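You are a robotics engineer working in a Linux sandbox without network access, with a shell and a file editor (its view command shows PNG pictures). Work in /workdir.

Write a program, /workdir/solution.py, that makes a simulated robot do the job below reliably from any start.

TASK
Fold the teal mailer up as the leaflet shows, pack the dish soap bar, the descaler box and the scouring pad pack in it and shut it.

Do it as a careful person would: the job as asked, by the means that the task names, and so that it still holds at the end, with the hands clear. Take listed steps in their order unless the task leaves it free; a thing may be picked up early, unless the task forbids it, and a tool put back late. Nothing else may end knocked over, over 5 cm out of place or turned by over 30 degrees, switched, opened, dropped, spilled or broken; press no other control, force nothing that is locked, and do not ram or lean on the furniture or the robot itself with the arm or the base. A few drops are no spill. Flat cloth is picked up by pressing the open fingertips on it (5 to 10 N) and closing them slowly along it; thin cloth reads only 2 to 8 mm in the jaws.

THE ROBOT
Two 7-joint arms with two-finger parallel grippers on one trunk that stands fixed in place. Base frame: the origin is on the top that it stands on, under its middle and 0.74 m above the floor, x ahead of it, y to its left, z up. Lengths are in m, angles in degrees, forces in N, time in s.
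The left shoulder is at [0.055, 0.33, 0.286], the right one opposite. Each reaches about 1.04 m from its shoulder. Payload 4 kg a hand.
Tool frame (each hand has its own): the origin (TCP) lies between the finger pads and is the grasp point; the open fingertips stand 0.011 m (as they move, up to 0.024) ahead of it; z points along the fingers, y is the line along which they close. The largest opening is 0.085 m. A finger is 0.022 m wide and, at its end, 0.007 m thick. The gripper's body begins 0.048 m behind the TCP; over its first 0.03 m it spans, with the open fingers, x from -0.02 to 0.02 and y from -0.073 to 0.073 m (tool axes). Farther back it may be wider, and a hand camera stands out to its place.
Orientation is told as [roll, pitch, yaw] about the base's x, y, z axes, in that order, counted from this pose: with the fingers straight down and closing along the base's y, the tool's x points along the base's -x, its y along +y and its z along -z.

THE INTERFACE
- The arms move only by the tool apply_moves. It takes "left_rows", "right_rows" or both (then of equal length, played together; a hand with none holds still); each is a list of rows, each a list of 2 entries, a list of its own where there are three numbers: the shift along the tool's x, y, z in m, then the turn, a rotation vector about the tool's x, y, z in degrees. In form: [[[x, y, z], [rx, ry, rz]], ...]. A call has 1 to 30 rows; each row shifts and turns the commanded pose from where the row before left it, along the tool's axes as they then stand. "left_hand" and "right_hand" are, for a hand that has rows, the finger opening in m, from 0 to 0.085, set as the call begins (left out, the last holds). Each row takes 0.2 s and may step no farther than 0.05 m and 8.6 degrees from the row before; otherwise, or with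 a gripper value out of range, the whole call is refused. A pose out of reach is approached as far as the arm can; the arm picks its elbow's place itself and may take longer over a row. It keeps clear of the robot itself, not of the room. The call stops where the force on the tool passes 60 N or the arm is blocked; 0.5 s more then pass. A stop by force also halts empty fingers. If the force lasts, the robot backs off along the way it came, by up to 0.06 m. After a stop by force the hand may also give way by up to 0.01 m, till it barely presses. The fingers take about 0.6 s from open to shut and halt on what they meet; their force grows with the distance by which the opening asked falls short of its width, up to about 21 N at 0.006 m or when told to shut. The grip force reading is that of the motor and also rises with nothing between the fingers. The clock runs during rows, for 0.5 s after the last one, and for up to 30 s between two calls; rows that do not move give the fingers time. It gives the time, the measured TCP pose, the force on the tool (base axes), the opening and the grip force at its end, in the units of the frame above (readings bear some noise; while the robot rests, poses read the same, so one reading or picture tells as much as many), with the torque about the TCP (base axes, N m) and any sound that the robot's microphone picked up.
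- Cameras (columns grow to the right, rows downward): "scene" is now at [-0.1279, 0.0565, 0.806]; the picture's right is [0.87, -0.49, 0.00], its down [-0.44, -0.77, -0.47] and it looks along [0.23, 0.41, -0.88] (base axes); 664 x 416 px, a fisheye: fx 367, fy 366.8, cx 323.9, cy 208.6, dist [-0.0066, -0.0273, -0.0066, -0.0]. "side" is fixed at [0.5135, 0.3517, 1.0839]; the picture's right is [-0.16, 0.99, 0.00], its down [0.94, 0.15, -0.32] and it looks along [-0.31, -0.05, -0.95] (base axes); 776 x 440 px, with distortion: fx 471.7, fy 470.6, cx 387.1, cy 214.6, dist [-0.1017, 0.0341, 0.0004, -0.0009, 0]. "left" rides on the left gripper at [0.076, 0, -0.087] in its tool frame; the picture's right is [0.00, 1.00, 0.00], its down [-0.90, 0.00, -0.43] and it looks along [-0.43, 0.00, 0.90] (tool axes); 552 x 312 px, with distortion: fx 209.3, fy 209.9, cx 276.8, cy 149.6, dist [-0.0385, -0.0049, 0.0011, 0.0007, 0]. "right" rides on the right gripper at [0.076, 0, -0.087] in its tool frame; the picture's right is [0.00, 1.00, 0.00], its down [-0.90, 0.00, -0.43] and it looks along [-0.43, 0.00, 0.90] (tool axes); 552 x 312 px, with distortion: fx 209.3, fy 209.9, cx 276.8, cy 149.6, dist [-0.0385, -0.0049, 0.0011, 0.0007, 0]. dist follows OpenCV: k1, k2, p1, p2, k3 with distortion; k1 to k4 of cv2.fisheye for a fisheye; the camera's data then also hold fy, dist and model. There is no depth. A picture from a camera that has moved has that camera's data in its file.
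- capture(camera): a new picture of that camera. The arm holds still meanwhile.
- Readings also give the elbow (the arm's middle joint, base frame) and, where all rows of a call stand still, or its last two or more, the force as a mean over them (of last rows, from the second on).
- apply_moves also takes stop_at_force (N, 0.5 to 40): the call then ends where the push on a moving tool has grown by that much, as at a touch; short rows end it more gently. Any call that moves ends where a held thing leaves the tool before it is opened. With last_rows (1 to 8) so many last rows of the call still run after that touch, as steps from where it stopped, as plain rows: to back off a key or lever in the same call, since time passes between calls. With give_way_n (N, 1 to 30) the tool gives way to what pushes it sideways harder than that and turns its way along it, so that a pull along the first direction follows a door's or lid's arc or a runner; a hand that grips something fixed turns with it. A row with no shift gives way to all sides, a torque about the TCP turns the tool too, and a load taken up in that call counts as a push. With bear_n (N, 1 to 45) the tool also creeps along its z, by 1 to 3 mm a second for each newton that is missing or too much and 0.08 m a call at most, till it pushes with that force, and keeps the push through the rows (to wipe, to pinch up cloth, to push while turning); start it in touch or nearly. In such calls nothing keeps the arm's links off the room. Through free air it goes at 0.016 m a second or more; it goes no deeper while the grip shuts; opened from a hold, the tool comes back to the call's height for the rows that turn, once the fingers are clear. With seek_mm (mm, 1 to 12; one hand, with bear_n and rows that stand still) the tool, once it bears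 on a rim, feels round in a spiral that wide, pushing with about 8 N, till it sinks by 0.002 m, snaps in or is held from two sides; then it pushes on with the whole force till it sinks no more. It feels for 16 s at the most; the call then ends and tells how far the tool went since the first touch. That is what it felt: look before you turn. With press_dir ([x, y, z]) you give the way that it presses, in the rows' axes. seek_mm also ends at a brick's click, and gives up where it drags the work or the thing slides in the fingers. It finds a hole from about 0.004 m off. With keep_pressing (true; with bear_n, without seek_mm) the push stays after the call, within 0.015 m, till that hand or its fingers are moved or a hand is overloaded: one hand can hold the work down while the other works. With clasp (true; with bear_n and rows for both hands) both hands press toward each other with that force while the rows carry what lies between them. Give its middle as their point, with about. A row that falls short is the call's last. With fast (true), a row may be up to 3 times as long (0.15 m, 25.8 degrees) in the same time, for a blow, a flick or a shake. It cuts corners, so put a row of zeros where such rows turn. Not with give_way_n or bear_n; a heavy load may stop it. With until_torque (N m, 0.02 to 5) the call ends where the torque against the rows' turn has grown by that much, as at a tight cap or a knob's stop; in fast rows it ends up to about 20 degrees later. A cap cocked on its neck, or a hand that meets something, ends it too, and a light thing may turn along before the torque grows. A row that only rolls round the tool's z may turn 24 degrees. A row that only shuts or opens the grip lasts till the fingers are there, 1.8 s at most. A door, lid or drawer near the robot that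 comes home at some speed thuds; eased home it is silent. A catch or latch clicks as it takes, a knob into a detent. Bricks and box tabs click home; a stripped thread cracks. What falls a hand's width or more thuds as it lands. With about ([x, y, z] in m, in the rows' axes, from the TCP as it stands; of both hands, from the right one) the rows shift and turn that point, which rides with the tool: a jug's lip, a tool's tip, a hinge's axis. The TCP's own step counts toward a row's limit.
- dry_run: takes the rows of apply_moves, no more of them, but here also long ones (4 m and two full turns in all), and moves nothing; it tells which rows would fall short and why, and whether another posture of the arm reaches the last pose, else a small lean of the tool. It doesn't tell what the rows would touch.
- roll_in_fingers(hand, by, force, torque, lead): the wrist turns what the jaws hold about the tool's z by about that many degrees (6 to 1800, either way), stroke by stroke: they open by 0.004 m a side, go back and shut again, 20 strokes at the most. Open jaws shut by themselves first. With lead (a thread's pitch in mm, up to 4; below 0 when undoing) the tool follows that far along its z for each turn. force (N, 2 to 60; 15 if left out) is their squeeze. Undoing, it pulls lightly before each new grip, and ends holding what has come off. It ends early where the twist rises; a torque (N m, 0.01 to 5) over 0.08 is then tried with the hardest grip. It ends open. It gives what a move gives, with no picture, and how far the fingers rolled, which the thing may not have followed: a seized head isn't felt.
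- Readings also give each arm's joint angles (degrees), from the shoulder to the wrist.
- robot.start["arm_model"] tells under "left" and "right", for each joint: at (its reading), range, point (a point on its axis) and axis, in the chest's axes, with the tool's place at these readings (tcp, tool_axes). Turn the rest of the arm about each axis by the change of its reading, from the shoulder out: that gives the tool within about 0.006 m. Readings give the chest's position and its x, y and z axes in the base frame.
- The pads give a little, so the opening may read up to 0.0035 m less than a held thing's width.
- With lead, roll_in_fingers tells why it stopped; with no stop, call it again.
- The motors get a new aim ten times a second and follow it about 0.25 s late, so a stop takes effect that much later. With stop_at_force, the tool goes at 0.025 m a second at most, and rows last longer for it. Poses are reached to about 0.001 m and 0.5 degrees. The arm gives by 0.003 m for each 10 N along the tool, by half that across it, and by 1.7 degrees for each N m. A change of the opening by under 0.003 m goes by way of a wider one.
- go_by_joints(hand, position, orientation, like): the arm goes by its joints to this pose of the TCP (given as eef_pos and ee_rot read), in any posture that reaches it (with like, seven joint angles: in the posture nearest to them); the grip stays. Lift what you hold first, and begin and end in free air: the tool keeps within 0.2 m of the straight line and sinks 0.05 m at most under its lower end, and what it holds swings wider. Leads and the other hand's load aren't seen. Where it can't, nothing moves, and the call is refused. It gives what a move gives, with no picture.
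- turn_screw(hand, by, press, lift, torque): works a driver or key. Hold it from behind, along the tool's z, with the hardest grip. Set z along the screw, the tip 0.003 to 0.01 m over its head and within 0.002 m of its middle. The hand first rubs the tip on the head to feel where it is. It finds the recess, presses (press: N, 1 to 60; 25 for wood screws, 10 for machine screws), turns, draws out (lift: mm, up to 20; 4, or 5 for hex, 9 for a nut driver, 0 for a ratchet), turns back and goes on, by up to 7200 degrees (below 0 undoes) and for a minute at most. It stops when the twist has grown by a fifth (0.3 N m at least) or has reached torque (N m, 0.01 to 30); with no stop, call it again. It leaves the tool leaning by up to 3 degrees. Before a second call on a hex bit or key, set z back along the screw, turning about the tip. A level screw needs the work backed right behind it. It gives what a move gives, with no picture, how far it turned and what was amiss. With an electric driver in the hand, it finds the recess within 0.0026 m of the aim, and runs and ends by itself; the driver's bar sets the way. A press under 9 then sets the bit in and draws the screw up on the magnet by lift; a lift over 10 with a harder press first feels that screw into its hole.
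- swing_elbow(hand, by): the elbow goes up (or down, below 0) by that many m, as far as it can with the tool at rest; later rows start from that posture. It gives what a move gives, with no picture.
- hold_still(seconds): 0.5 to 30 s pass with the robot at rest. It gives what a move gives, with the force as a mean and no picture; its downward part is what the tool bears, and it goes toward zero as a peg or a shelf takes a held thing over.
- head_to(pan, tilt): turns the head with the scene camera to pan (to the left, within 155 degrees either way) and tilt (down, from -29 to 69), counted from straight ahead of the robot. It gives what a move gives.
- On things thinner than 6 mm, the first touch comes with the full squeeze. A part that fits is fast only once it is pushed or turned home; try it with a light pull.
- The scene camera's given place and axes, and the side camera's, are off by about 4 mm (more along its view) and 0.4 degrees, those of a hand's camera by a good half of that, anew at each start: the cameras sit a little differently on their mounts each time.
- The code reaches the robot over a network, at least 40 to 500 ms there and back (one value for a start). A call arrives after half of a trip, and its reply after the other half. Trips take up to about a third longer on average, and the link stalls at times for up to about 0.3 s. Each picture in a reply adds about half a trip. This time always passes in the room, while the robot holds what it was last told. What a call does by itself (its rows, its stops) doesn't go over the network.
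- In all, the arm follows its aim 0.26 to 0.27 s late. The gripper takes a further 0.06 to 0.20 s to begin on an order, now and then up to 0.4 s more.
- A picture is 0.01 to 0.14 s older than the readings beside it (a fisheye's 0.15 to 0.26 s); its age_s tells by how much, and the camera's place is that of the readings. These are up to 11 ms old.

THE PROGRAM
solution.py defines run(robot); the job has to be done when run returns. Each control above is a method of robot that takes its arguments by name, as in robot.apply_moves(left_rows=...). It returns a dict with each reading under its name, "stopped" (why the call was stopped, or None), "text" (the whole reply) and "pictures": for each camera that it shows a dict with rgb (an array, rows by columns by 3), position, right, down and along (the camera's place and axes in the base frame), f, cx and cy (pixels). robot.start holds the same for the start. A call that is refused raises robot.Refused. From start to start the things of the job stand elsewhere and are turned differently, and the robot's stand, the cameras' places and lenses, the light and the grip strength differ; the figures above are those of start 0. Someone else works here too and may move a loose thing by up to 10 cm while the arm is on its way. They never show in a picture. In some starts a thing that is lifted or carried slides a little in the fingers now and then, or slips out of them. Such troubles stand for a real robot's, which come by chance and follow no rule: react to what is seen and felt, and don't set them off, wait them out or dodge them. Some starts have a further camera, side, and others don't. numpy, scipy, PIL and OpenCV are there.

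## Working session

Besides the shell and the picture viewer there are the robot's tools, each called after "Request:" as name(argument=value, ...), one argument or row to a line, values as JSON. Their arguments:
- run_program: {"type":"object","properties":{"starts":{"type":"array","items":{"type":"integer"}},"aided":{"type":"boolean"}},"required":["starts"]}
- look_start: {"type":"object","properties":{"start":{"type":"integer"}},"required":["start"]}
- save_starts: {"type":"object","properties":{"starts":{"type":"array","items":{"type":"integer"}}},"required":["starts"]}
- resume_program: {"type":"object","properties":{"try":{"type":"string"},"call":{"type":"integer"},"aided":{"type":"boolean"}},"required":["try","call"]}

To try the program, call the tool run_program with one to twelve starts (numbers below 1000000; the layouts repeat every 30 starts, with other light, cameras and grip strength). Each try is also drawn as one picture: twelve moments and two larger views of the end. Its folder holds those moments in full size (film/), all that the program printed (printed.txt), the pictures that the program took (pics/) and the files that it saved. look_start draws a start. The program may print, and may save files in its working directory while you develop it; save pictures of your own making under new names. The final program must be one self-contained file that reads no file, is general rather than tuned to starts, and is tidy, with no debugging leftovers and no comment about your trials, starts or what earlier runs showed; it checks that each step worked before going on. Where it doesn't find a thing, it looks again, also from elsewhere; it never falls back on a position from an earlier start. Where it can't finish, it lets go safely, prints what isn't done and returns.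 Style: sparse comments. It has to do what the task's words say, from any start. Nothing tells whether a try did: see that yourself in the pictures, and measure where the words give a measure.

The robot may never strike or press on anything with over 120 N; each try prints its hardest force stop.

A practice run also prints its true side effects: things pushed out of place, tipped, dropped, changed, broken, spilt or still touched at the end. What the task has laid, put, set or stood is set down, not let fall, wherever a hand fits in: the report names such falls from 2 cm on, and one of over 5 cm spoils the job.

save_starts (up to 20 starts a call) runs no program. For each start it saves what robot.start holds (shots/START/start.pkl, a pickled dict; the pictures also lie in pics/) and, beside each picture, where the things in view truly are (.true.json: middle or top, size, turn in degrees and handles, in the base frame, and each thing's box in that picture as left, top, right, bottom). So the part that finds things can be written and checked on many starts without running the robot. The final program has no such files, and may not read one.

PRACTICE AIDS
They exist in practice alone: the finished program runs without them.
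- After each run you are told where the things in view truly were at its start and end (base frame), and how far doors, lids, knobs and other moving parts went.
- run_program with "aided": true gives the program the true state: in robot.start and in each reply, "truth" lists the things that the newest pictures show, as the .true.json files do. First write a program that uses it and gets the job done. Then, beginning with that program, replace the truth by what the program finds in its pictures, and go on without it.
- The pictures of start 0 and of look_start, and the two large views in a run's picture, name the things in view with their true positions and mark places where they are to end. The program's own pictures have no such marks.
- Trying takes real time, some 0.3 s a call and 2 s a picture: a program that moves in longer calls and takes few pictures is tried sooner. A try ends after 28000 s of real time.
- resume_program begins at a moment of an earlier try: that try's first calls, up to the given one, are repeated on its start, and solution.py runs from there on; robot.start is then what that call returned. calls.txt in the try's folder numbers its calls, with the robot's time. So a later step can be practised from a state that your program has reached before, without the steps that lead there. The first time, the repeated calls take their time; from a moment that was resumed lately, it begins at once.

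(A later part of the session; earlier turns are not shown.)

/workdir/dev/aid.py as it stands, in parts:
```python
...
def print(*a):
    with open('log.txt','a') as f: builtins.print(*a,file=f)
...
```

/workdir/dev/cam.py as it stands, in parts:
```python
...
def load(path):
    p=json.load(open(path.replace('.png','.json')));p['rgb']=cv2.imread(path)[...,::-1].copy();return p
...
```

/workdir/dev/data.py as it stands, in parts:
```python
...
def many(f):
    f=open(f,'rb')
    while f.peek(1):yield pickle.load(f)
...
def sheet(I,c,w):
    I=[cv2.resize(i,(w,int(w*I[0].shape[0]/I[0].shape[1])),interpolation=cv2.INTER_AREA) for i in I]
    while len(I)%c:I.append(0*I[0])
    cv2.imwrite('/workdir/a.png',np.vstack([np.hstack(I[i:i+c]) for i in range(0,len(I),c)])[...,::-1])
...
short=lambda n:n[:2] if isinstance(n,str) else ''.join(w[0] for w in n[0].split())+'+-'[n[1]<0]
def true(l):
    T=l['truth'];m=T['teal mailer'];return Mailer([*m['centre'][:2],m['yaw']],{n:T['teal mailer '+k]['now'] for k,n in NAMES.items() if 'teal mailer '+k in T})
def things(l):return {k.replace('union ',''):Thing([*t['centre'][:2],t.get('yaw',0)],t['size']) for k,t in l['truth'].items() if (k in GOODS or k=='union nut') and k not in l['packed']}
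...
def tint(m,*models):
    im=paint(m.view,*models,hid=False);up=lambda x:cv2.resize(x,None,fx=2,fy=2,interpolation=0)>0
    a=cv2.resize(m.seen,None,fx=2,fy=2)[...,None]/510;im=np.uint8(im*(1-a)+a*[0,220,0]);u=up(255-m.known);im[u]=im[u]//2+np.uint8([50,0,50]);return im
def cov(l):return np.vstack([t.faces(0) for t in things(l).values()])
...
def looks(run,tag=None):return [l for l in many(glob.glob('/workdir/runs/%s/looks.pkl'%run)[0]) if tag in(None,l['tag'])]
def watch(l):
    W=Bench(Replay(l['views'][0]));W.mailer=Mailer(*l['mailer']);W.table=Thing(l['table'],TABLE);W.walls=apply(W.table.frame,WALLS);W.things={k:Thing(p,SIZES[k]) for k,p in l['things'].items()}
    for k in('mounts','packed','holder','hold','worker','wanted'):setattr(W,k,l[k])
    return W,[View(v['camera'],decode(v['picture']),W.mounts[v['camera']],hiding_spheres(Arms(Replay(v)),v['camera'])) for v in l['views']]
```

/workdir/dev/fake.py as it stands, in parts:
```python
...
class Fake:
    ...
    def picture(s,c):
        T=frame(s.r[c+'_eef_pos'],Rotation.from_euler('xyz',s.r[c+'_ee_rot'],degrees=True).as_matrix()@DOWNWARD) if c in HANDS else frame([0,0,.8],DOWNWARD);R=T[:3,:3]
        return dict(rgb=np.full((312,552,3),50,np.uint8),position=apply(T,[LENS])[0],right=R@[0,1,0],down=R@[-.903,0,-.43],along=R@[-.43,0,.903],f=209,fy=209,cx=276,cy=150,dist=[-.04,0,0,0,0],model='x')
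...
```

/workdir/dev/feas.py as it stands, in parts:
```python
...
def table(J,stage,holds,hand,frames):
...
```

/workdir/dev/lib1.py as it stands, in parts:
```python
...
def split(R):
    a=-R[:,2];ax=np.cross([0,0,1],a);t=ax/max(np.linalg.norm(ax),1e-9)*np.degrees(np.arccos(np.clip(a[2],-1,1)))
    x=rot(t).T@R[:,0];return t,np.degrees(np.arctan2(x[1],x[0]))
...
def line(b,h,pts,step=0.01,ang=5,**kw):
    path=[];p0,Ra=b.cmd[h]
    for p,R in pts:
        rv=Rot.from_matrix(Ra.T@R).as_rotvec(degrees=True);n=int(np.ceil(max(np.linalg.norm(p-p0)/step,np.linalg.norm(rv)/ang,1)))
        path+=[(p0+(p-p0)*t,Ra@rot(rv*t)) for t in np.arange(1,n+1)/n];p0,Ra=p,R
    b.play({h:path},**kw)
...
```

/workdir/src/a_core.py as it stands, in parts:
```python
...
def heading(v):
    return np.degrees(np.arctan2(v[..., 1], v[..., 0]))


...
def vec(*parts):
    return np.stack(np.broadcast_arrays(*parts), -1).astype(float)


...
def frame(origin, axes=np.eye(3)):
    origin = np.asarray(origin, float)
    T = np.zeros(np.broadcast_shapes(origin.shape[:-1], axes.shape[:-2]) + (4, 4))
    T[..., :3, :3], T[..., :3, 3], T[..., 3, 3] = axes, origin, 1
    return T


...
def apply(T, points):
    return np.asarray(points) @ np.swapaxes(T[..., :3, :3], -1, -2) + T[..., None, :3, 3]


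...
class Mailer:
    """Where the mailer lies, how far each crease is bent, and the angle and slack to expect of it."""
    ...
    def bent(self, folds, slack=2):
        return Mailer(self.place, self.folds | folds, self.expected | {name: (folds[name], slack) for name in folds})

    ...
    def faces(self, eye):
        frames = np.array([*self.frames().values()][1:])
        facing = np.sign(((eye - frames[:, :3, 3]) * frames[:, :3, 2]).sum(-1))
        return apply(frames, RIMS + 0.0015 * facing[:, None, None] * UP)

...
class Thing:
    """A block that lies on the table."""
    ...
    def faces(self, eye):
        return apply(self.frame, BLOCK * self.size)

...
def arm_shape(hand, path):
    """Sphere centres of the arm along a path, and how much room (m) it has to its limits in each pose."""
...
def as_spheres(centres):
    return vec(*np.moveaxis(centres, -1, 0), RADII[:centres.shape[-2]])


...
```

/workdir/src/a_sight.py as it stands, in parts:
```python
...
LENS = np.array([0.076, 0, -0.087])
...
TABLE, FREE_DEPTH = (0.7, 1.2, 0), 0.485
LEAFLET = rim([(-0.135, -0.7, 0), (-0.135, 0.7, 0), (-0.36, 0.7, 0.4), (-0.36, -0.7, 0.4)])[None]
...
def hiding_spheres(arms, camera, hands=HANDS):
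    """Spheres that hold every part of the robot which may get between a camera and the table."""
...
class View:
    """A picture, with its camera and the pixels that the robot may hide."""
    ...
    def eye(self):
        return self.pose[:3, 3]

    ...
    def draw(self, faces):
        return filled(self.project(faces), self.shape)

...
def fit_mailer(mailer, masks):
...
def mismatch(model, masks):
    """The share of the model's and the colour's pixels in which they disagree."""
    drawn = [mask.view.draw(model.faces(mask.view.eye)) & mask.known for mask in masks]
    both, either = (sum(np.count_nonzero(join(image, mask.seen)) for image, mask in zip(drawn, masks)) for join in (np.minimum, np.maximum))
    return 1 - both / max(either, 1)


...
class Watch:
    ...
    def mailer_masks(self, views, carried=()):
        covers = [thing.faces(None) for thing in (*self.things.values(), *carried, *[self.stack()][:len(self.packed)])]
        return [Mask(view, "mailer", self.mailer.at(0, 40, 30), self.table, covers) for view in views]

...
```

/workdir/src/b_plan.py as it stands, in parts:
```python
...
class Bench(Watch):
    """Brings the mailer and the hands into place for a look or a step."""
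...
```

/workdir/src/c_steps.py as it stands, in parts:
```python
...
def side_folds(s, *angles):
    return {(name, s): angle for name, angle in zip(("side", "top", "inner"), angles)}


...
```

View /workdir/a.png

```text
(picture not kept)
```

```bash
cd /workdir; cat src/a_core.py
```

```text
"""Folds the teal mailer, packs the three goods into it and shuts it."""
from collections import namedtuple
from contextlib import suppress

import cv2
import numpy as np
from scipy.ndimage import uniform_filter1d
from scipy.spatial import cKDTree
from scipy.spatial.transform import Rotation

HANDS = ("left", "right")
ORIGIN = (0, 0, 0)
UP = np.array([0.0, 0.0, 1.0])
DOWNWARD = np.diag([-1.0, 1.0, -1.0])
TIP = 0.024


class Trouble(Exception):
    """A step could not be done."""


class NoRoom(Trouble):
    """Something has to be moved first."""


class FellShort(Trouble):
    """An arm did not reach its aim."""


def sin(a):
    return np.sin(np.radians(a))


def cos(a):
    return np.cos(np.radians(a))


def wrap(a):
    return (a + 180) % 360 - 180


def heading(v):
    return np.degrees(np.arctan2(v[..., 1], v[..., 0]))


def norm(v):
    return np.linalg.norm(v, axis=-1)


def unit(v):
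    v = np.asarray(v, float)
    return v / np.maximum(norm(v), 1e-12)[..., None]


def vec(*parts):
    return np.stack(np.broadcast_arrays(*parts), -1).astype(float)


def rot(vector):
    vector = np.asarray(vector, float)
    return Rotation.from_rotvec(vector.reshape(-1, 3), degrees=True).as_matrix().reshape(*vector.shape, 3)


def frame(origin, axes=np.eye(3)):
    origin = np.asarray(origin, float)
    T = np.zeros(np.broadcast_shapes(origin.shape[:-1], axes.shape[:-2]) + (4, 4))
    T[..., :3, :3], T[..., :3, 3], T[..., 3, 3] = axes, origin, 1
    return T


def lying(place):
    place = np.asarray(place, float)
    return frame(place * [1, 1, 0], rot(place * [0, 0, 1]))


def apply(T, points):
    return np.asarray(points) @ np.swapaxes(T[..., :3, :3], -1, -2) + T[..., None, :3, 3]


def turn_between(a, b):
    return Rotation.from_matrix(a[:3, :3].T @ b[:3, :3]).as_rotvec(degrees=True)


def between(a, b, step, angle=6):
    shift, turn = (b - a)[:3, 3], turn_between(a, b)
    n = int(np.ceil(max(norm(shift) / step, norm(turn) / angle, 1)))
    t = np.arange(1, n + 1)[:, None] / n
    return frame(a[:3, 3] + shift * t, a[:3, :3] @ rot(turn * t))


def hand_at(point, lean=(0, 0), camera=0, by=(0, 0, TIP)):
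    """The pose with the tool's point `by` on a point (mm), the wrist leaning so and the camera on that side."""
    lean = np.asarray(lean, float)
    R = rot(vec(-lean[..., 1], lean[..., 0], 0)) @ rot(vec(0, 0, np.add(camera, 180))) @ DOWNWARD
    return frame(np.asarray(point) / 1000 - R @ by, R)


def poke(point, normal, lean, camera):
    """The pose in which the shut fingertips touch a face with this outward normal."""
    pose = hand_at(point, lean, camera)
    return frame(normal * (np.abs(normal @ pose[:3, :2]) @ [0.011, 0.0065])) @ pose


def other(hand):
    return HANDS[hand == "left"]


# ---------------------------------------------------------------- the mailer
# Flat blank in mm: u to the right, v towards the lid. name: parent, hinge point, hinge axis, outline.

def blank():
    def mirrored(*half):
        return [*half] + [(-u, v) for u, v in half[::-1]]

    panels = {
        "base": (None, (0, 0), (1, 0), mirrored((93.4, -52.5), (93.4, 52.5))),
        "front": ("base", (0, -52.5), (-1, 0), mirrored((5, -116), (11, -125), (90, -125), (90, -52.5))),
        "back": ("base", (0, 52.5), (1, 0), mirrored((90, 52.5), (90, 125))),
        "lid": ("back", (0, 125), (1, 0), mirrored((82, 125), (82, 227))),
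        "tuck": ("lid", (0, 227), (1, 0), mirrored((77, 227), (77, 283), (64, 296))),
    }
    ear = [(90, 56), (136.6, 56), (136.6, 107), (113, 121.5), (90, 121.5)]
    halves = {
        "front ear": ("front", 90, [(u, -v) for u, v in ear[::-1]]),
        "back ear": ("back", 90, ear),
        "wing": ("lid", 82, [(82, 128), (120, 143), (144.5, 171), (144.5, 199), (82, 222)]),
        "side": ("base", 93.4, [(93.4, -53.5), (166.3, -53.5), (166.3, 53.5), (93.4, 53.5)]),
        "top": ("side", 166.3, [(166.3, -50), (173.1, -50), (173.1, 50), (166.3, 50)]),
        "inner": ("top", 173.1, [(173.1, -49), (243, -46.5), (243, 46.5), (173.1, 49)]),
    }
    for s in (1, -1):
        for name, (parent, hinge, outline) in halves.items():
            panels[name, s] = ((parent, s) if parent in halves else parent, (s * hinge, 0), (0, -s),
                               [(s * u, v) for u, v in outline[::s]])
    return panels


def scatter(outline, step=18):
    corners = np.array(outline, np.float32)
    rim = [a + (b - a) * t for a, b in zip(corners, np.roll(corners, -1, 0))
           for t in np.arange(0, 1, 1 / np.ceil(norm(b - a) / step))]
    (u0, v0), (u1, v1) = corners.min(0), corners.max(0)
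    inside = [(u, v) for u in np.arange(u0, u1, step) for v in np.arange(v0, v1, step)
              if cv2.pointPolygonTest(corners, (float(u), float(v)), True) > step / 3]
    return np.array(rim + inside)


def rim(corners):
    points = np.vstack(np.linspace(corners, np.roll(corners, -1, 0), 24 // len(corners), False, axis=1))
    return points[np.arange(24).clip(0, len(points) - 1)]


PANELS = blank()
SPOTS = {name: scatter(panel[3]) for name, panel in PANELS.items()}
HINGES, AXES = (np.array([(*panel[i], 0) for panel in PANELS.values()]) for i in (1, 2))
RIMS = np.array([vec(*rim(panel[3]).T, 0) for panel in PANELS.values()]) / 1000


class Mailer:
    """Where the mailer lies, how far each crease is bent, and the angle and slack to expect of it."""

    def __init__(self, place, folds=None, expected=None):
        self.place = np.array(place, float)
        self.folds, self.expected = dict.fromkeys(PANELS, 0.0) | (folds or {}), expected or {}
        self.frame = lying(self.place)
        self.axes = self.frame[:3, :3]

    def bent(self, folds, slack=2):
        return Mailer(self.place, self.folds | folds, self.expected | {name: (folds[name], slack) for name in folds})

    def moved(self, place):
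        return Mailer(place, self.folds, self.expected)

    def shifted(self, u, v):
        return self.moved((*self.at(u, v, 0)[:2], self.place[2]))

    def at(self, u, v, z):
        return self.frame[:3, 3] + self.axes @ [u, v, z] / 1000

    def local(self, point):
        return (point - self.frame[:3, 3]) @ self.axes * 1000

    def frames(self):
        frames = {None: self.frame @ frame(0.0015 * UP)}
        bends = frame(HINGES / 1000, rot(AXES * [[self.folds[name]] for name in PANELS])) @ frame(-HINGES / 1000)
        for name, bend in zip(PANELS, bends):
            frames[name] = frames[PANELS[name][0]] @ bend
        return frames

    def faces(self, eye):
        frames = np.array([*self.frames().values()][1:])
        facing = np.sign(((eye - frames[:, :3, 3]) * frames[:, :3, 2]).sum(-1))
        return apply(frames, RIMS + 0.0015 * facing[:, None, None] * UP)

    def cloud(self, names=PANELS, above=0.008):
        frames = self.frames()
        points = np.vstack([apply(frames[n], vec(*SPOTS[n].T, 0) / 1000) for n in names])
        return points[points[:, 2] > above]

    def distance(self, place):
        return norm((self.place - place)[..., :2]) + 0.002 * np.abs(wrap(self.place[2] - place[..., 2]))


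GOODS = {"dish soap bar": (0.085, 0.046, 0.017), "descaler box": (0.095, 0.045, 0.016), "scouring pad pack": (0.09, 0.048, 0.016)}
SQUARE = [(-0.5, -0.5), (0.5, -0.5), (0.5, 0.5), (-0.5, 0.5)]
BLOCK = np.array([rim([(*a, 1) for a in SQUARE])]
                 + [rim([(*a, 0), (*b, 0), (*b, 1), (*a, 1)]) for a, b in zip(SQUARE, np.roll(SQUARE, 1, 0))])


class Thing:
    """A block that lies on the table."""

    def __init__(self, place, size):
        self.place, self.size, self.frame = np.array(place, float), np.array(size, float), lying(place)

    def moved(self, place):
        return Thing(place, self.size)

    def faces(self, eye):
        return apply(self.frame, BLOCK * self.size)

    def cloud(self):
        spots = vec(*np.meshgrid(np.linspace(-0.5, 0.5, 9), np.linspace(-0.5, 0.5, 5), [0.1, 1])).reshape(-1, 3)
        return apply(self.frame, spots * self.size)


# ---------------------------------------------------------------- the arms, as chains of spheres

SHOULDER = {"left": np.array([0.06, 0.33, 0.286]), "right": np.array([0.06, -0.33, 0.286])}
UPPER_ARM, FOREARM, WRIST = 0.421, 0.314, 0.31
SENSE = {"left": np.ones(7), "right": np.array([-1, 1, -1, 1, -1, 1, -1])}
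STOPS = np.array([165, 120, 165, 141, 165, 112, 165])
HAND = np.array([[0, 0, 0.014, 0.011], [0, 0, -0.008, 0.014], [0, 0.015, -0.035, 0.02], [0, -0.015, -0.035, 0.02],
                 [0, 0.045, -0.07, 0.026], [0, -0.045, -0.07, 0.026], [0, 0, -0.085, 0.04], [0.078, 0, -0.1, 0.034],
                 [0.05, 0, -0.18, 0.04]] + [[0, 0, -z, 0.047] for z in (0.12, 0.17, 0.22, 0.27, WRIST)])
RADII = np.r_[HAND[:, 3], [0.05] * 9]
COLUMNS = {"left": (0.06, 0.33, 0, 0.27, 0.048), "right": (0.06, -0.33, 0, 0.27, 0.048),
           "foot": (0, 0, 0, 0.08, 0.05), "mast": (-0.02, 0, 0, 0.75, 0.04), "head": (0, 0, 0.82, 0.82, 0.13)}


def clearance(centres, spheres):
    """For each pose, the gap between the arm's spheres and other spheres."""
    square = (centres ** 2).sum(-1)[..., None] - 2 * centres @ np.swapaxes(spheres[..., :3], -1, -2)
    square += (spheres[..., None, :, :3] ** 2).sum(-1)
    gaps = (np.sqrt(np.maximum(square, 0)) - spheres[..., None, :, 3]).min(-1)
    return (gaps - RADII[:centres.shape[-2]]).min(-1)


def gaps_to_points(centres, points):
    return np.minimum(cKDTree(points).query(centres, distance_upper_bound=0.25)[0], 0.25) - RADII[:centres.shape[-2]]


def clearance_to_points(centres, points, first=0):
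    return gaps_to_points(centres, points)[..., first:].min(-1)


def posture(hand, path):
    """Joint angles along a path, with the elbow up and the wrist flipped only where it would near its stops."""
    R = path[..., :3, :3]
    to_wrist = path[..., :3, 3] - WRIST * R[..., 2] - SHOULDER[hand]
    reach = np.clip(norm(to_wrist), 0.11, 0.734)
    pan = heading(to_wrist)
    bend = np.degrees(np.arccos((reach ** 2 - UPPER_ARM ** 2 - FOREARM ** 2) / (2 * UPPER_ARM * FOREARM)))
    dip = np.degrees(np.arccos(unit(to_wrist)[..., 2]) - np.arcsin(FOREARM * sin(bend) / reach))
    fore, across = vec(cos(pan) * sin(dip + bend), sin(pan) * sin(dip + bend), cos(dip + bend)), vec(-sin(pan), cos(pan), 0)
    M = np.stack([np.cross(across, fore), across, fore], -2) @ R
    raw = heading(M[..., :, 2])
    twist = np.unwrap(raw, period=180)
    roll = np.unwrap(raw - twist - heading(M[..., 2, :]), period=360)
    nod = np.degrees(np.arccos(np.clip(M[..., 2, 2], -1, 1))) * cos(twist - raw)

    def centred(a):
        return a - 360 * np.round((a.max(-1) + a.min(-1)) / 720)[..., None]

    one, two = (vec(-pan, dip, 0, bend, centred(twist + flip), nod * cos(flip), centred(roll + flip)) for flip in (0, 180))
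    strain = [(np.abs(q[..., 4::2]) - [20, 0]).max((-1, -2), keepdims=True, initial=150) + (q[..., -1:, 5:6] < 0) for q in (one, two)]
    return np.where(strain[0] <= strain[1], one, two)


def arm_centres(hand, pose, elbow):
    grip = apply(pose, HAND[:, :3])
    wrist = grip[..., -1, :]
    links = ([wrist + (elbow - wrist) * t for t in (0.2, 0.4, 0.6, 0.8, 1)]
             + [elbow + (SHOULDER[hand] - elbow) * t for t in (0.15, 0.3, 0.45, 0.6)])
    return np.concatenate([grip, np.stack(links, -2)], -2)


def forward(hand, joints):
    """The tool's pose and the elbow at these joint angles."""
    q = np.moveaxis(np.asarray(joints, float), -1, 0)
    upper = rot(vec(0, 0, -q[0])) @ rot(vec(0, q[1], 0))
    fore = upper @ rot(vec(0, 0, q[2])) @ rot(vec(0, q[3], 0))
    tool = fore @ rot(vec(0, 0, q[4])) @ rot(vec(0, q[5], 0)) @ rot(vec(0, 0, q[6] + 180))
    elbow = SHOULDER[hand] + UPPER_ARM * upper[..., 2]
    return frame(elbow + FOREARM * fore[..., 2] + WRIST * tool[..., 2], tool), elbow


def arm_at(hand, joints):
    return arm_centres(hand, *forward(hand, joints))


def own_room(hand, centres):
    x, y, z = np.moveaxis(centres, -1, 0).astype(np.float32, order="C")
    upper_arm = norm(centres[..., [0, 0, 6, 7, 7], :] - centres[..., [-1, -2, -2, -1, -3], :]).min(-1)
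    gaps = [(z - RADII)[..., 4:].min(-1) + 0.01, upper_arm - 0.12]
    for name, (a, b, low, high, radius) in COLUMNS.items():
        if name == other(hand):
            high, radius = high + 0.13, radius + 0.03
        gap = np.sqrt((x - a) ** 2 + (y - b) ** 2 + (z - z.clip(low, high)) ** 2) - RADII
        gaps.append(gap[..., :len(HAND) if name == hand else None].min(-1) - radius)
    return np.min(gaps, 0)


def arm_shape(hand, path):
    """Sphere centres of the arm along a path, and how much room (m) it has to its limits in each pose."""
    q = posture(hand, path)
    elbow = SHOULDER[hand] + UPPER_ARM * vec(cos(q[..., 0]) * sin(q[..., 1]), -sin(q[..., 0]) * sin(q[..., 1]), cos(q[..., 1]))
    centres = arm_centres(hand, path, elbow)
    reach = norm(centres[..., len(HAND) - 1, :] - SHOULDER[hand])
    spare = ([185, 115, 165] - np.abs(q[..., 4:])).min(-1)
    return centres, np.min([reach - 0.25, 0.725 - reach, spare * 0.002, own_room(hand, centres)], 0)


def as_spheres(centres):
    return vec(*np.moveaxis(centres, -1, 0), RADII[:centres.shape[-2]])


class Arms:
    """Moves the two arms by absolute poses."""

    def __init__(self, robot):
        self.robot, self.reading, self.clicks, self.barred = robot, robot.start, 0, []
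        self.aim = {hand: self.pose(hand) for hand in HANDS}
        self.asked = {hand: self.opening(hand) for hand in HANDS}

    def pose(self, hand):
        R = Rotation.from_euler("xyz", self.reading[hand + "_ee_rot"], degrees=True).as_matrix()
        return frame(self.reading[hand + "_eef_pos"], R @ DOWNWARD)

    def joints(self, hand):
        return SENSE[hand] * self.reading[hand + "_joint angles"]

    def spheres(self, hand):
        return as_spheres(arm_centres(hand, self.pose(hand), np.array(self.reading[hand + "_elbow"])))

    def force(self, hand):
        return np.array(self.reading.get(hand + "_mean force", self.reading[hand + "_wrist_force"]))

    def opening(self, hand):
        return self.reading[hand + "_gripper_width"]

    def holds(self, hand):
        return self.opening(hand) > self.asked[hand] + 0.0015

    def shape(self, hand, path):
        """As arm_shape, with no room near a pose at which this arm has fallen short."""
        centres, room = arm_shape(hand, path)
        for pose in (pose for arm, pose in self.barred if arm == hand):
            room = np.minimum(room, norm(centres[..., :len(HAND), :] - apply(pose, HAND[:, :3])).max(-1) - 0.05)
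        return centres, room

    def play(self, hand, path, grip=None, **options):
        """Plays one pose a row. Tells whether it ran to the end."""
        holding = self.holds(hand) and self.asked[hand] == 0 and grip is None
        if grip is not None:
            self.asked[hand] = options[hand + "_hand"] = float(grip)
        while len(path):
            part = np.array(path[:30])
            rows = [[((b - a)[:3, 3] @ a[:3, :3]).tolist(), turn_between(a, b).tolist()]
                    for a, b in zip([self.aim[hand], *part], part)]
            try:
                self.reading = self.robot.apply_moves(**{hand + "_rows": rows}, **options)
            except self.robot.Refused as refusal:
                raise Trouble(str(refusal)) from None
            self.clicks += self.reading["text"].count("click")
            options.pop(hand + "_hand", None)
            stopped, pose = self.reading["stopped"], self.pose(hand)
            off = max(norm((pose - part[-1])[:3, 3]), 0.002 * norm(turn_between(pose, part[-1])))
            short = off > 0.012 and "out of reach" in self.reading["text"]
            adrift = off > 0.0045 and norm(self.force(hand)) < 3
            self.aim[hand] = pose if stopped or short or adrift or "bear_n" in options else part[-1]
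            if not stopped:
                if short:
                    self.barred.append((hand, pose))
                    raise FellShort(f"the {hand} arm fell short of its aim")
                path = path[30:]
            elif "left the tool" in stopped and not holding:
                path = path[norm((part - pose)[:, :3, 3]).argmin() + 1:]
            elif "as much as was asked" in stopped:
                return False
            else:
                raise Trouble(stopped)
        return True

    def follow(self, hand, stations, step=0.012, angle=6, grip=None, **options):
        stations = [self.aim[hand]] + list(stations)
        path = [pose for a, b in zip(stations, stations[1:]) for pose in between(a, b, step, angle)]
        return self.play(hand, path, grip, **options)

    def shift(self, hand, by, step=0.012, **options):
        return self.follow(hand, [frame(by) @ self.aim[hand]], step, **options)

    def back_off(self, hand, distance):
        self.shift(hand, -distance * self.aim[hand][:3, 2], 0.02)

    def wait(self, hand, rows=4, grip=None, **options):
        self.play(hand, [self.aim[hand]] * rows, grip, **options)

    def feel(self, hand, by, force=3, step=0.001):
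        """Tells whether the hand touched something on this way."""
        return not self.shift(hand, by, step, stop_at_force=force)

    def swing(self, hand, joints, pose=None, splits=2):
        """Goes by the joints; a refused leg is halved, and at last followed in rows."""
        pose = forward(hand, joints)[0] if pose is None else pose
        angles = Rotation.from_matrix(pose[:3, :3] @ DOWNWARD).as_euler("xyz", degrees=True)
        try:
            self.reading = self.robot.go_by_joints(hand=hand, position=pose[:3, 3].tolist(),
                                                   orientation=angles.tolist(), like=(SENSE[hand] * joints).tolist())
        except self.robot.Refused:
            if not splits:
                return self.follow(hand, [*forward(hand, np.linspace(self.joints(hand), joints, 6))[0][1:-1], pose], 0.03, 8)
            self.swing(hand, (self.joints(hand) + joints) / 2, None, splits - 1)
            return self.swing(hand, joints, pose, splits - 1)
        self.aim[hand] = self.pose(hand) if self.reading["stopped"] else pose
        if self.reading["stopped"]:
            raise Trouble(self.reading["stopped"])

    def gaps(self, hand, centres, points):
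        return np.stack([clearance(centres, self.spheres(other(hand))), clearance_to_points(centres, points),
                         centres[..., 0, 2] - 0.03, own_room(hand, centres) + 0.015], -1)

    def way_out(self, hand, pose, points, grip):
        """A pose in free air that a straight move joins to this one."""
        ways = unit([UP, -pose[:3, 2]] + [[cos(a), sin(a), z] for a in range(0, 360, 30) for z in (0.25, 1, 2.5)])
        lengths = np.arange(0, 0.2, 0.015)
        poses = frame(ways[:, None] * lengths[:, None]) @ pose
        centres, room = arm_shape(hand, poses)
        fingers = [apply(poses, HAND[:4, :3] * [1, 0.5, 1] + [0, y, 0]) for y in (grip / 2, -grip / 2)]
        gaps = [self.gaps(hand, centres, points), room[..., None] + 0.06] + [gaps_to_points(part, points) for part in (centres, *fingers)]
        gaps = np.minimum(np.concatenate(gaps, -1), 0.07)
        squeeze = np.maximum.accumulate(np.maximum(np.minimum(gaps[:, :1], 0.02) - gaps, 0).max(-1), 1)
        return poses.reshape(-1, 4, 4)[np.argmax(gaps.min(-1) - 5 * squeeze - 0.05 * lengths)]

    def ease(self, hand):
        """Takes a downward push off."""
        for _ in range(4):
            push = self.force(hand)[2]
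            if push < 4:
                break
            self.aim[hand] = self.pose(hand)
            self.shift(hand, UP * min(0.0004 * push + 0.002, 0.014), 0.007)
            self.aim[hand] = self.pose(hand)

    def leave(self, hand, points):
        with suppress(FellShort):
            self.ease(hand)
            self.follow(hand, [self.way_out(hand, self.aim[hand], points, self.opening(hand))], 0.03)

    def travel(self, hand, path, points, grip=0):
        """Goes round the other arm, the mast and these points to free air before a path, in a posture that suits it."""
        self.leave(hand, points)
        if self.opening(hand) > 0.01:
            self.wait(hand, 1, 0)
        if self.opening(hand) > 0.0015:
            self.wait(hand, 3, 0)
        if self.holds(hand):
            self.wait(hand, 3, 0.06)
            self.shift(hand, 0.06 * UP)
            raise Trouble(f"the {hand} fingers shut on something")
        entry = self.way_out(hand, path[0], points, grip)
        start, end = self.joints(hand), posture(hand, np.array([entry, *path]))[0]
        wanted = np.minimum(self.gaps(hand, arm_at(hand, [start, end]), points).min(0) - 0.005, [0.03, 0.06, 0.03, 0.03])

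        def lack(vias):
            stops = np.array([start, *vias, end])
            legs = arm_at(hand, np.linspace(stops[:-1], stops[1:], 20))
            tips = legs[..., 0, :]
            return max((wanted - self.gaps(hand, legs, points)).max(), (tips[[0, -1]].min(0) - tips)[..., 2].max() - 0.04,
                       norm(tips - np.linspace(tips[0], tips[-1], 20)).max() - 0.17)

        rng = np.random.default_rng(0)
        best = lack([]), []
        for count in (1, 2, 2, 3, 3):
            vias = np.linspace(start, end, count + 2)[1:-1]
            least = lack(vias)
            for _ in range(120):
                if best[0] <= 0:
                    break
                trial = np.clip(vias + rng.normal(0, rng.choice([4, 10, 20]), vias.shape), -STOPS, STOPS)
                least, vias = min((least, vias), (lack(trial), trial), key=lambda way: way[0])
                best = min(best, (least, vias), key=lambda way: way[0])
        if best[0] > 0.02:
            raise Trouble(f"no free way for the {hand} arm")
        for a, b in zip([start, *best[1]], [*best[1], end]):
            line = np.linspace(a, b, 21)[1:]
            need = np.cumsum(np.abs(b - a).max() / 20 / np.interp(self.gaps(hand, arm_at(hand, line), points)[:, 1], [0.04, 0.2], [18, 90]))
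            legs = int(np.ceil(need[-1]))
            for via in line[np.searchsorted(need, need[-1] * np.arange(1, legs) / legs)]:
                self.swing(hand, via)
            self.swing(hand, b, entry if b is end else None)
        self.follow(hand, [entry] * 2, 0.025)

    def approach(self, hand, pose, grip=None):
        way = (self.aim[hand] - pose)[:3, 3]
        self.follow(hand, [self.aim[hand]] * (2 if grip else 0) + [frame(way * t) @ pose for t in (0.2, 0.06, 0)], 0.025, grip=grip)
```

```bash
cd /workdir; cat runs/080_start156/pics/662_left.json; echo; sed -n 515,560p runs/080_start156/calls.txt | cut -c1-200
```

```text
{"position": [0.5383, -0.2281, 0.2312], "right": [0.1757, -0.8207, 0.5437], "down": [-0.51, 0.3965, 0.7633], "along": [-0.8421, -0.4114, -0.3489], "f": 209.3, "cx": 276.8, "cy": 149.6, "fy": 209.9, "dist": [-0.0385, -0.0049, 0.0011, 0.0007, 0], "model": "radial", "age_s": 0.03}
515 916.8 s apply_moves
516 920.3 s go_by_joints
517 923.4 s go_by_joints
518 924.4 s apply_moves
519 924.5 s capture
520 924.8 s capture
521 934.5 s apply_moves
522 938.1 s go_by_joints
523 939.1 s apply_moves
524 939.3 s capture
525 939.5 s capture
526 939.7 s capture
527 942.3 s apply_moves
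528 943.2 s apply_moves
529 945.1 s go_by_joints
530 947.4 s go_by_joints
531 948.4 s apply_moves
532 948.6 s capture
533 949.6 s apply_moves
534 951.7 s go_by_joints
535 953.9 s go_by_joints
536 955.0 s apply_moves
537 955.1 s capture
538 955.4 s capture
539 955.6 s capture
540 961.3 s apply_moves
541 964.8 s go_by_joints
542 965.8 s apply_moves
543 966.7 s apply_moves
544 969.2 s go_by_joints
545 970.4 s apply_moves
546 970.5 s capture
547 970.7 s capture
548 980.5 s apply_moves
549 982.7 s go_by_joints
550 983.9 s apply_moves
551 984.0 s capture
552 984.2 s capture
553 995.0 s apply_moves
554 997.9 s go_by_joints
555 999.0 s apply_moves
556 999.1 s capture
557 999.3 s capture
558 1012.5 s apply_moves
559 1015.9 s go_by_joints
560 1018.8 s go_by_joints
```

```bash
cd /workdir; export OMP_NUM_THREADS=1 OPENBLAS_NUM_THREADS=1; cat >> dev/data.py <<'E'
import json
def picview(start,n,opening=0):
    f=glob.glob(sorted(glob.glob('/workdir/runs/*_start%s'%start))[-1]+'/pics/%03d_*.png'%n)[0];c=f.split('_')[-1][:-4]
    p=json.load(open(f[:-4]+'.json'));p['rgb']=cv2.imread(f)[...,::-1]
    class A:
        def pose(s,h):
            R=np.transpose([p[a] for a in('right','down','along')])@np.array([[0,1,0],[-.902,0,-.431],[-.431,0,.902]]);return frame(p['position']-R@LENS,R)
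        def opening(s,h):return opening
        def spheres(s,h):return as_spheres(arm_shape(h,s.pose(h)[None])[0][0])
    return View(c,p,np.eye(4),hiding_spheres(A(),c,[c] if c!='scene' else []))
E
cat > dev/t1.py <<'E'
from data import *
m=Mailer([.306,-.383,139]).bent({'front':90},0).bent({'back':86},5).bent({'lid':0,'tuck':-8})
for s in(1,-1):m=m.bent(side_folds(s,90,82,97)).bent({('front ear',s):88,('back ear',s):88})
W=Bench.__new__(Bench);W.table=Thing((.035,0,0),TABLE);W.things={};W.packed=[];W.mailer=m
I=[]
for ns in((536,537),(661,662,663),(823,824),(522,523,524)):
    M=W.mailer_masks([picview(156,n) for n in ns]);c,f=fit_mailer(m,M)
    print(ns,f.place,round(mismatch(f,M),2),[round(mismatch(f,[k]),2) for k in M],{short(k):round(v) for k,v in f.folds.items() if k in('back','lid','tuck')})
    I+=[tint(k,f) for k in M]
sheet(I,3,440)
E
cd dev; python3 t1.py
```

```text
(536, 537) [  0.30309504  -0.38469368 137.3319322 ] 0.13 [0.16, 0.11] {'ba': 91, 'li': 3, 'tu': -12}
(661, 662, 663) [  0.30152737  -0.38878046 137.49335181] 0.34 [0.16, 0.47, 0.08] {'ba': 94, 'li': 1, 'tu': -3}
(823, 824) [  0.30062071  -0.39221584 135.23841172] 0.47 [0.2, 0.49] {'ba': 89, 'li': 5, 'tu': -7}
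(522, 523, 524) [  0.30193081  -0.38831669 136.17905602] 0.4 [0.57, 0.45, 0.15] {'ba': 92, 'li': -1, 'tu': -4}
```

View /workdir/a.png

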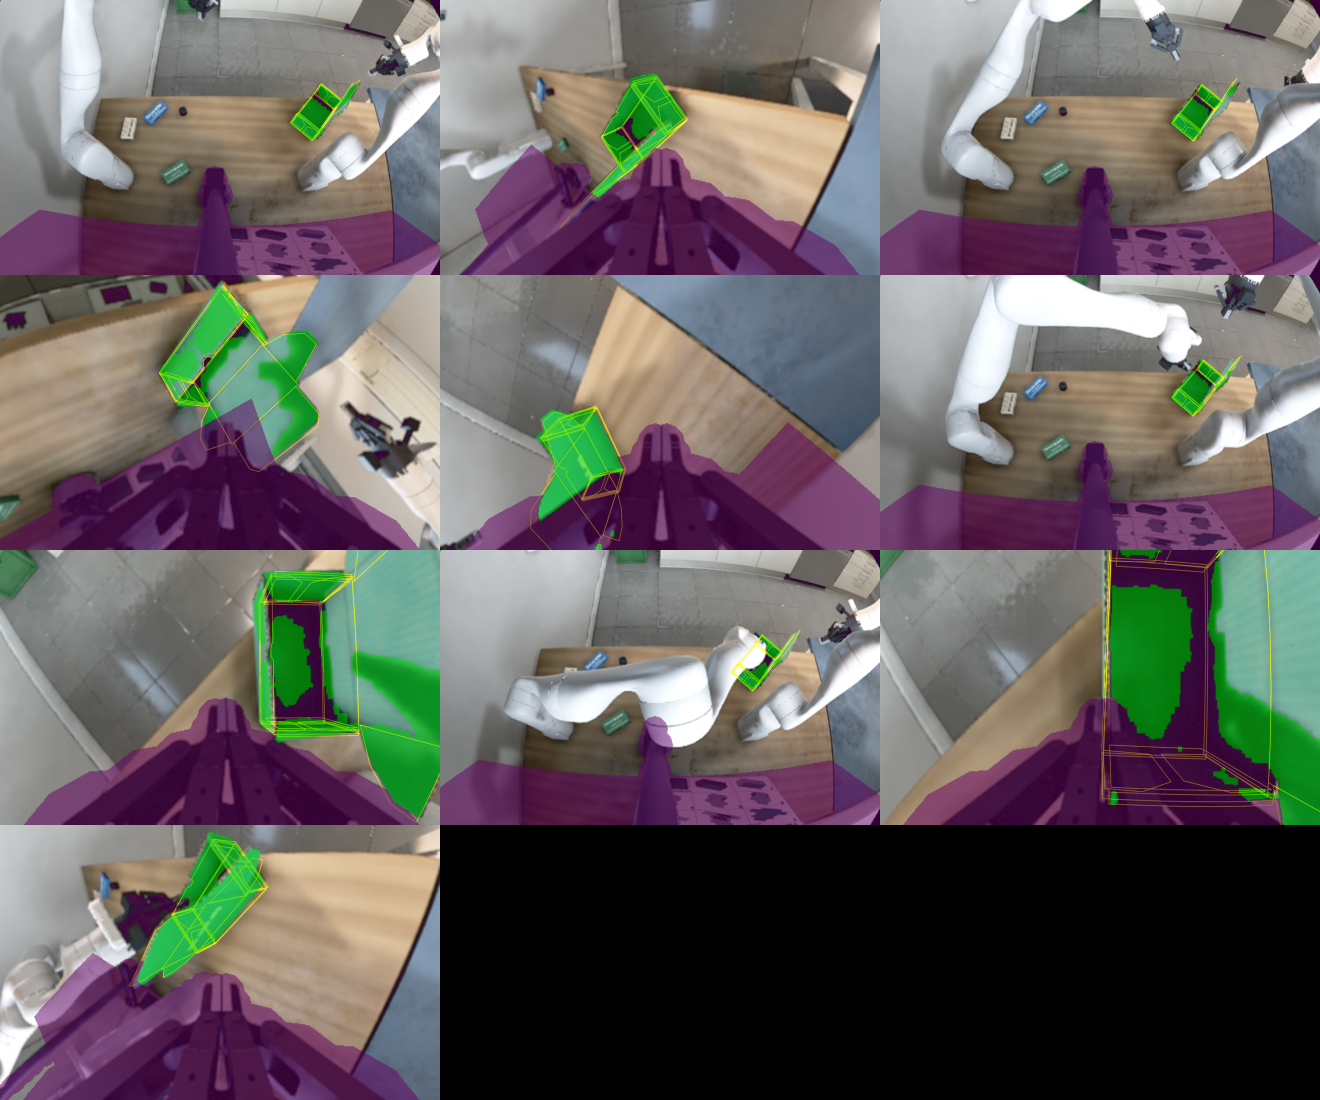

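```bash
cd /workdir/dev; export OMP_NUM_THREADS=1 OPENBLAS_NUM_THREADS=1; cat > t2.py <<'E'
from data import *
for n,pts in((824,[(500,60),(520,100),(470,180),(520,160),(520,260),(400,40),(10,20)]),(662,[(320,130),(330,170),(260,60),(380,80)]),(523,[(500,100),(540,50),(480,200)]),(537,[(280,110)]),(542,[(352,128)]),(536,[(265,262),(470,190)])):
    v=picview(156,n);r,g,b=v.light
    print(n,[(tuple(v.picture['rgb'][y,x]),round(float(heading(vec(r-g,b-g)[y,x]))%360),round(float(np.hypot(r-g,b-g)[y,x]),2)) for x,y in pts])
E
python3 t2.py; ls -la ../runs/079_*/looks.pkl ../runs/074_*/looks.pkl | awk '{print $5,$9}' | head -30; python3 - <<'E'
from data import *
l=next(many('/workdir/runs/079_start146/looks.pkl'));print(l.keys(), l['views'][0].keys())
E
```

```text
824 [((67, 136, 112), 195, 0.71), ((74, 142, 117), 197, 0.65), ((62, 125, 102), 196, 0.69), ((4, 28, 29), 179, 1.41), ((6, 29, 29), 180, 1.25), ((4, 36, 37), 179, 1.59), ((30, 83, 40), 216, 1.17)]
662 [((69, 133, 109), 197, 0.66), ((67, 136, 115), 194, 0.7), ((46, 116, 96), 192, 0.89), ((7, 38, 35), 183, 1.31)]
523 [((81, 148, 121), 198, 0.62), ((72, 146, 121), 195, 0.7), ((2, 10, 9), 184, 0.82)]
537 [((11, 54, 50), 183, 1.33)]
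542 [((50, 43, 35), 307, 0.24)]
536 [((58, 95, 77), 202, 0.54), ((7, 32, 34), 178, 1.23)]
39875362 ../runs/074_start114/looks.pkl
53519508 ../runs/074_start120/looks.pkl
48039173 ../runs/074_start121/looks.pkl
43420897 ../runs/074_start123/looks.pkl
51376596 ../runs/074_start124/looks.pkl
49283616 ../runs/074_start125/looks.pkl
29746822 ../runs/074_start129/looks.pkl
73560588 ../runs/074_start131/looks.pkl
43469240 ../runs/074_start133/looks.pkl
48668530 ../runs/074_start139/looks.pkl
51296825 ../runs/074_start140/looks.pkl
48561265 ../runs/074_start141/looks.pkl
51224084 ../runs/079_start114/looks.pkl
46106384 ../runs/079_start121/looks.pkl
61492958 ../runs/079_start128/looks.pkl
48677889 ../runs/079_start129/looks.pkl
43509657 ../runs/079_start131/looks.pkl
48087922 ../runs/079_start133/looks.pkl
49769355 ../runs/079_start136/looks.pkl
50156911 ../runs/079_start140/looks.pkl
78687373 ../runs/079_start142/looks.pkl
53271113 ../runs/079_start145/looks.pkl
54573726 ../runs/079_start146/looks.pkl
72445638 ../runs/079_start149/looks.pkl
dict_keys(['tag', 'n', 'doing', 'views', 'truth', 'outcomes', 'mailer', 'mounts', 'table', 'things', 'packed', 'holder', 'hold', 'worker', 'wanted', 'asked']) dict_keys(['camera', 'picture', 'reading'])
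```

```bash
cd /workdir/dev; export OMP_NUM_THREADS=1 OPENBLAS_NUM_THREADS=1; cat > t3.py <<'E'
from data import *
import sys
k=int(sys.argv[1]);H={}
for f in sorted(glob.glob('/workdir/runs/07[1349]_*/looks.pkl'))[k::2]:
    h=np.zeros((3,120,80))
    for i,l in enumerate(many(f)):
        if i%4 or l['tag']!='see' or 'teal mailer' not in l['truth'] or l['packed']:continue
        W,V=watch(l);t=true(l);W.things=things(l)
        for v in V:
            m=v.draw(t.faces(v.eye));c=v.draw(cov(l)) if W.things else 0*m
            ok=~v.hidden&(v.draw(apply(W.table.frame,LEAFLET))==0)&(np.max(v.light,0)>2.6)
            r,g,b=v.light;hu=heading(vec(r-g,b-g))%360;vi=np.hypot(r-g,b-g)
            cd=cv2.dilate(c,np.ones((15,15)))>0;md=cv2.dilate(m,np.ones((25,25)))>0
            for j,w in enumerate((ok&(cv2.erode(m,np.ones((15,15)))>0)&~cd,ok&~md&~cd,ok&~md&cd)):
                h[j]+=np.histogram2d(hu[w],vi[w],(120,80),((120,240),(0,2)))[0]
    H[f.split('/')[-2]]=h
pickle.dump(H,open('hh%d.pkl'%k,'wb'))
E
python3 - <<'E'
from data import *
from collections import Counter
print(Counter(l['tag'] for l in many('/workdir/runs/079_start146/looks.pkl')))
E
time (python3 t3.py 0 & python3 t3.py 1; wait)
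python3 - <<'E'
from data import *
H={**pickle.load(open('hh0.pkl','rb')),**pickle.load(open('hh1.pkl','rb'))}
h=sum(H.values());I=[]
for x in h:
    im=cv2.applyColorMap(np.uint8(np.clip(np.log10(x+1)/6*255,0,255)),cv2.COLORMAP_TURBO)[...,::-1];im=cv2.resize(im,None,fx=5,fy=5,interpolation=0).copy()
    for a in range(120,240,10):cv2.putText(im,str(a),(370,(a-120)*5+4),0,.35,(255,255,255));cv2.line(im,(0,(a-120)*5),(365,(a-120)*5),(255,255,255),1)
    for a in range(0,20,2):cv2.putText(im,str(a/10),(a*20,595),0,.35,(255,255,255));cv2.line(im,(a*20,0),(a*20,585),(255,255,255),1)
    I.append(im)
sheet(I,3,400)
E
```

```text
Counter({'see': 64, 'thing': 8, 'calib': 1})
real	0m19.595s
user	0m31.347s
sys	0m6.631s
```

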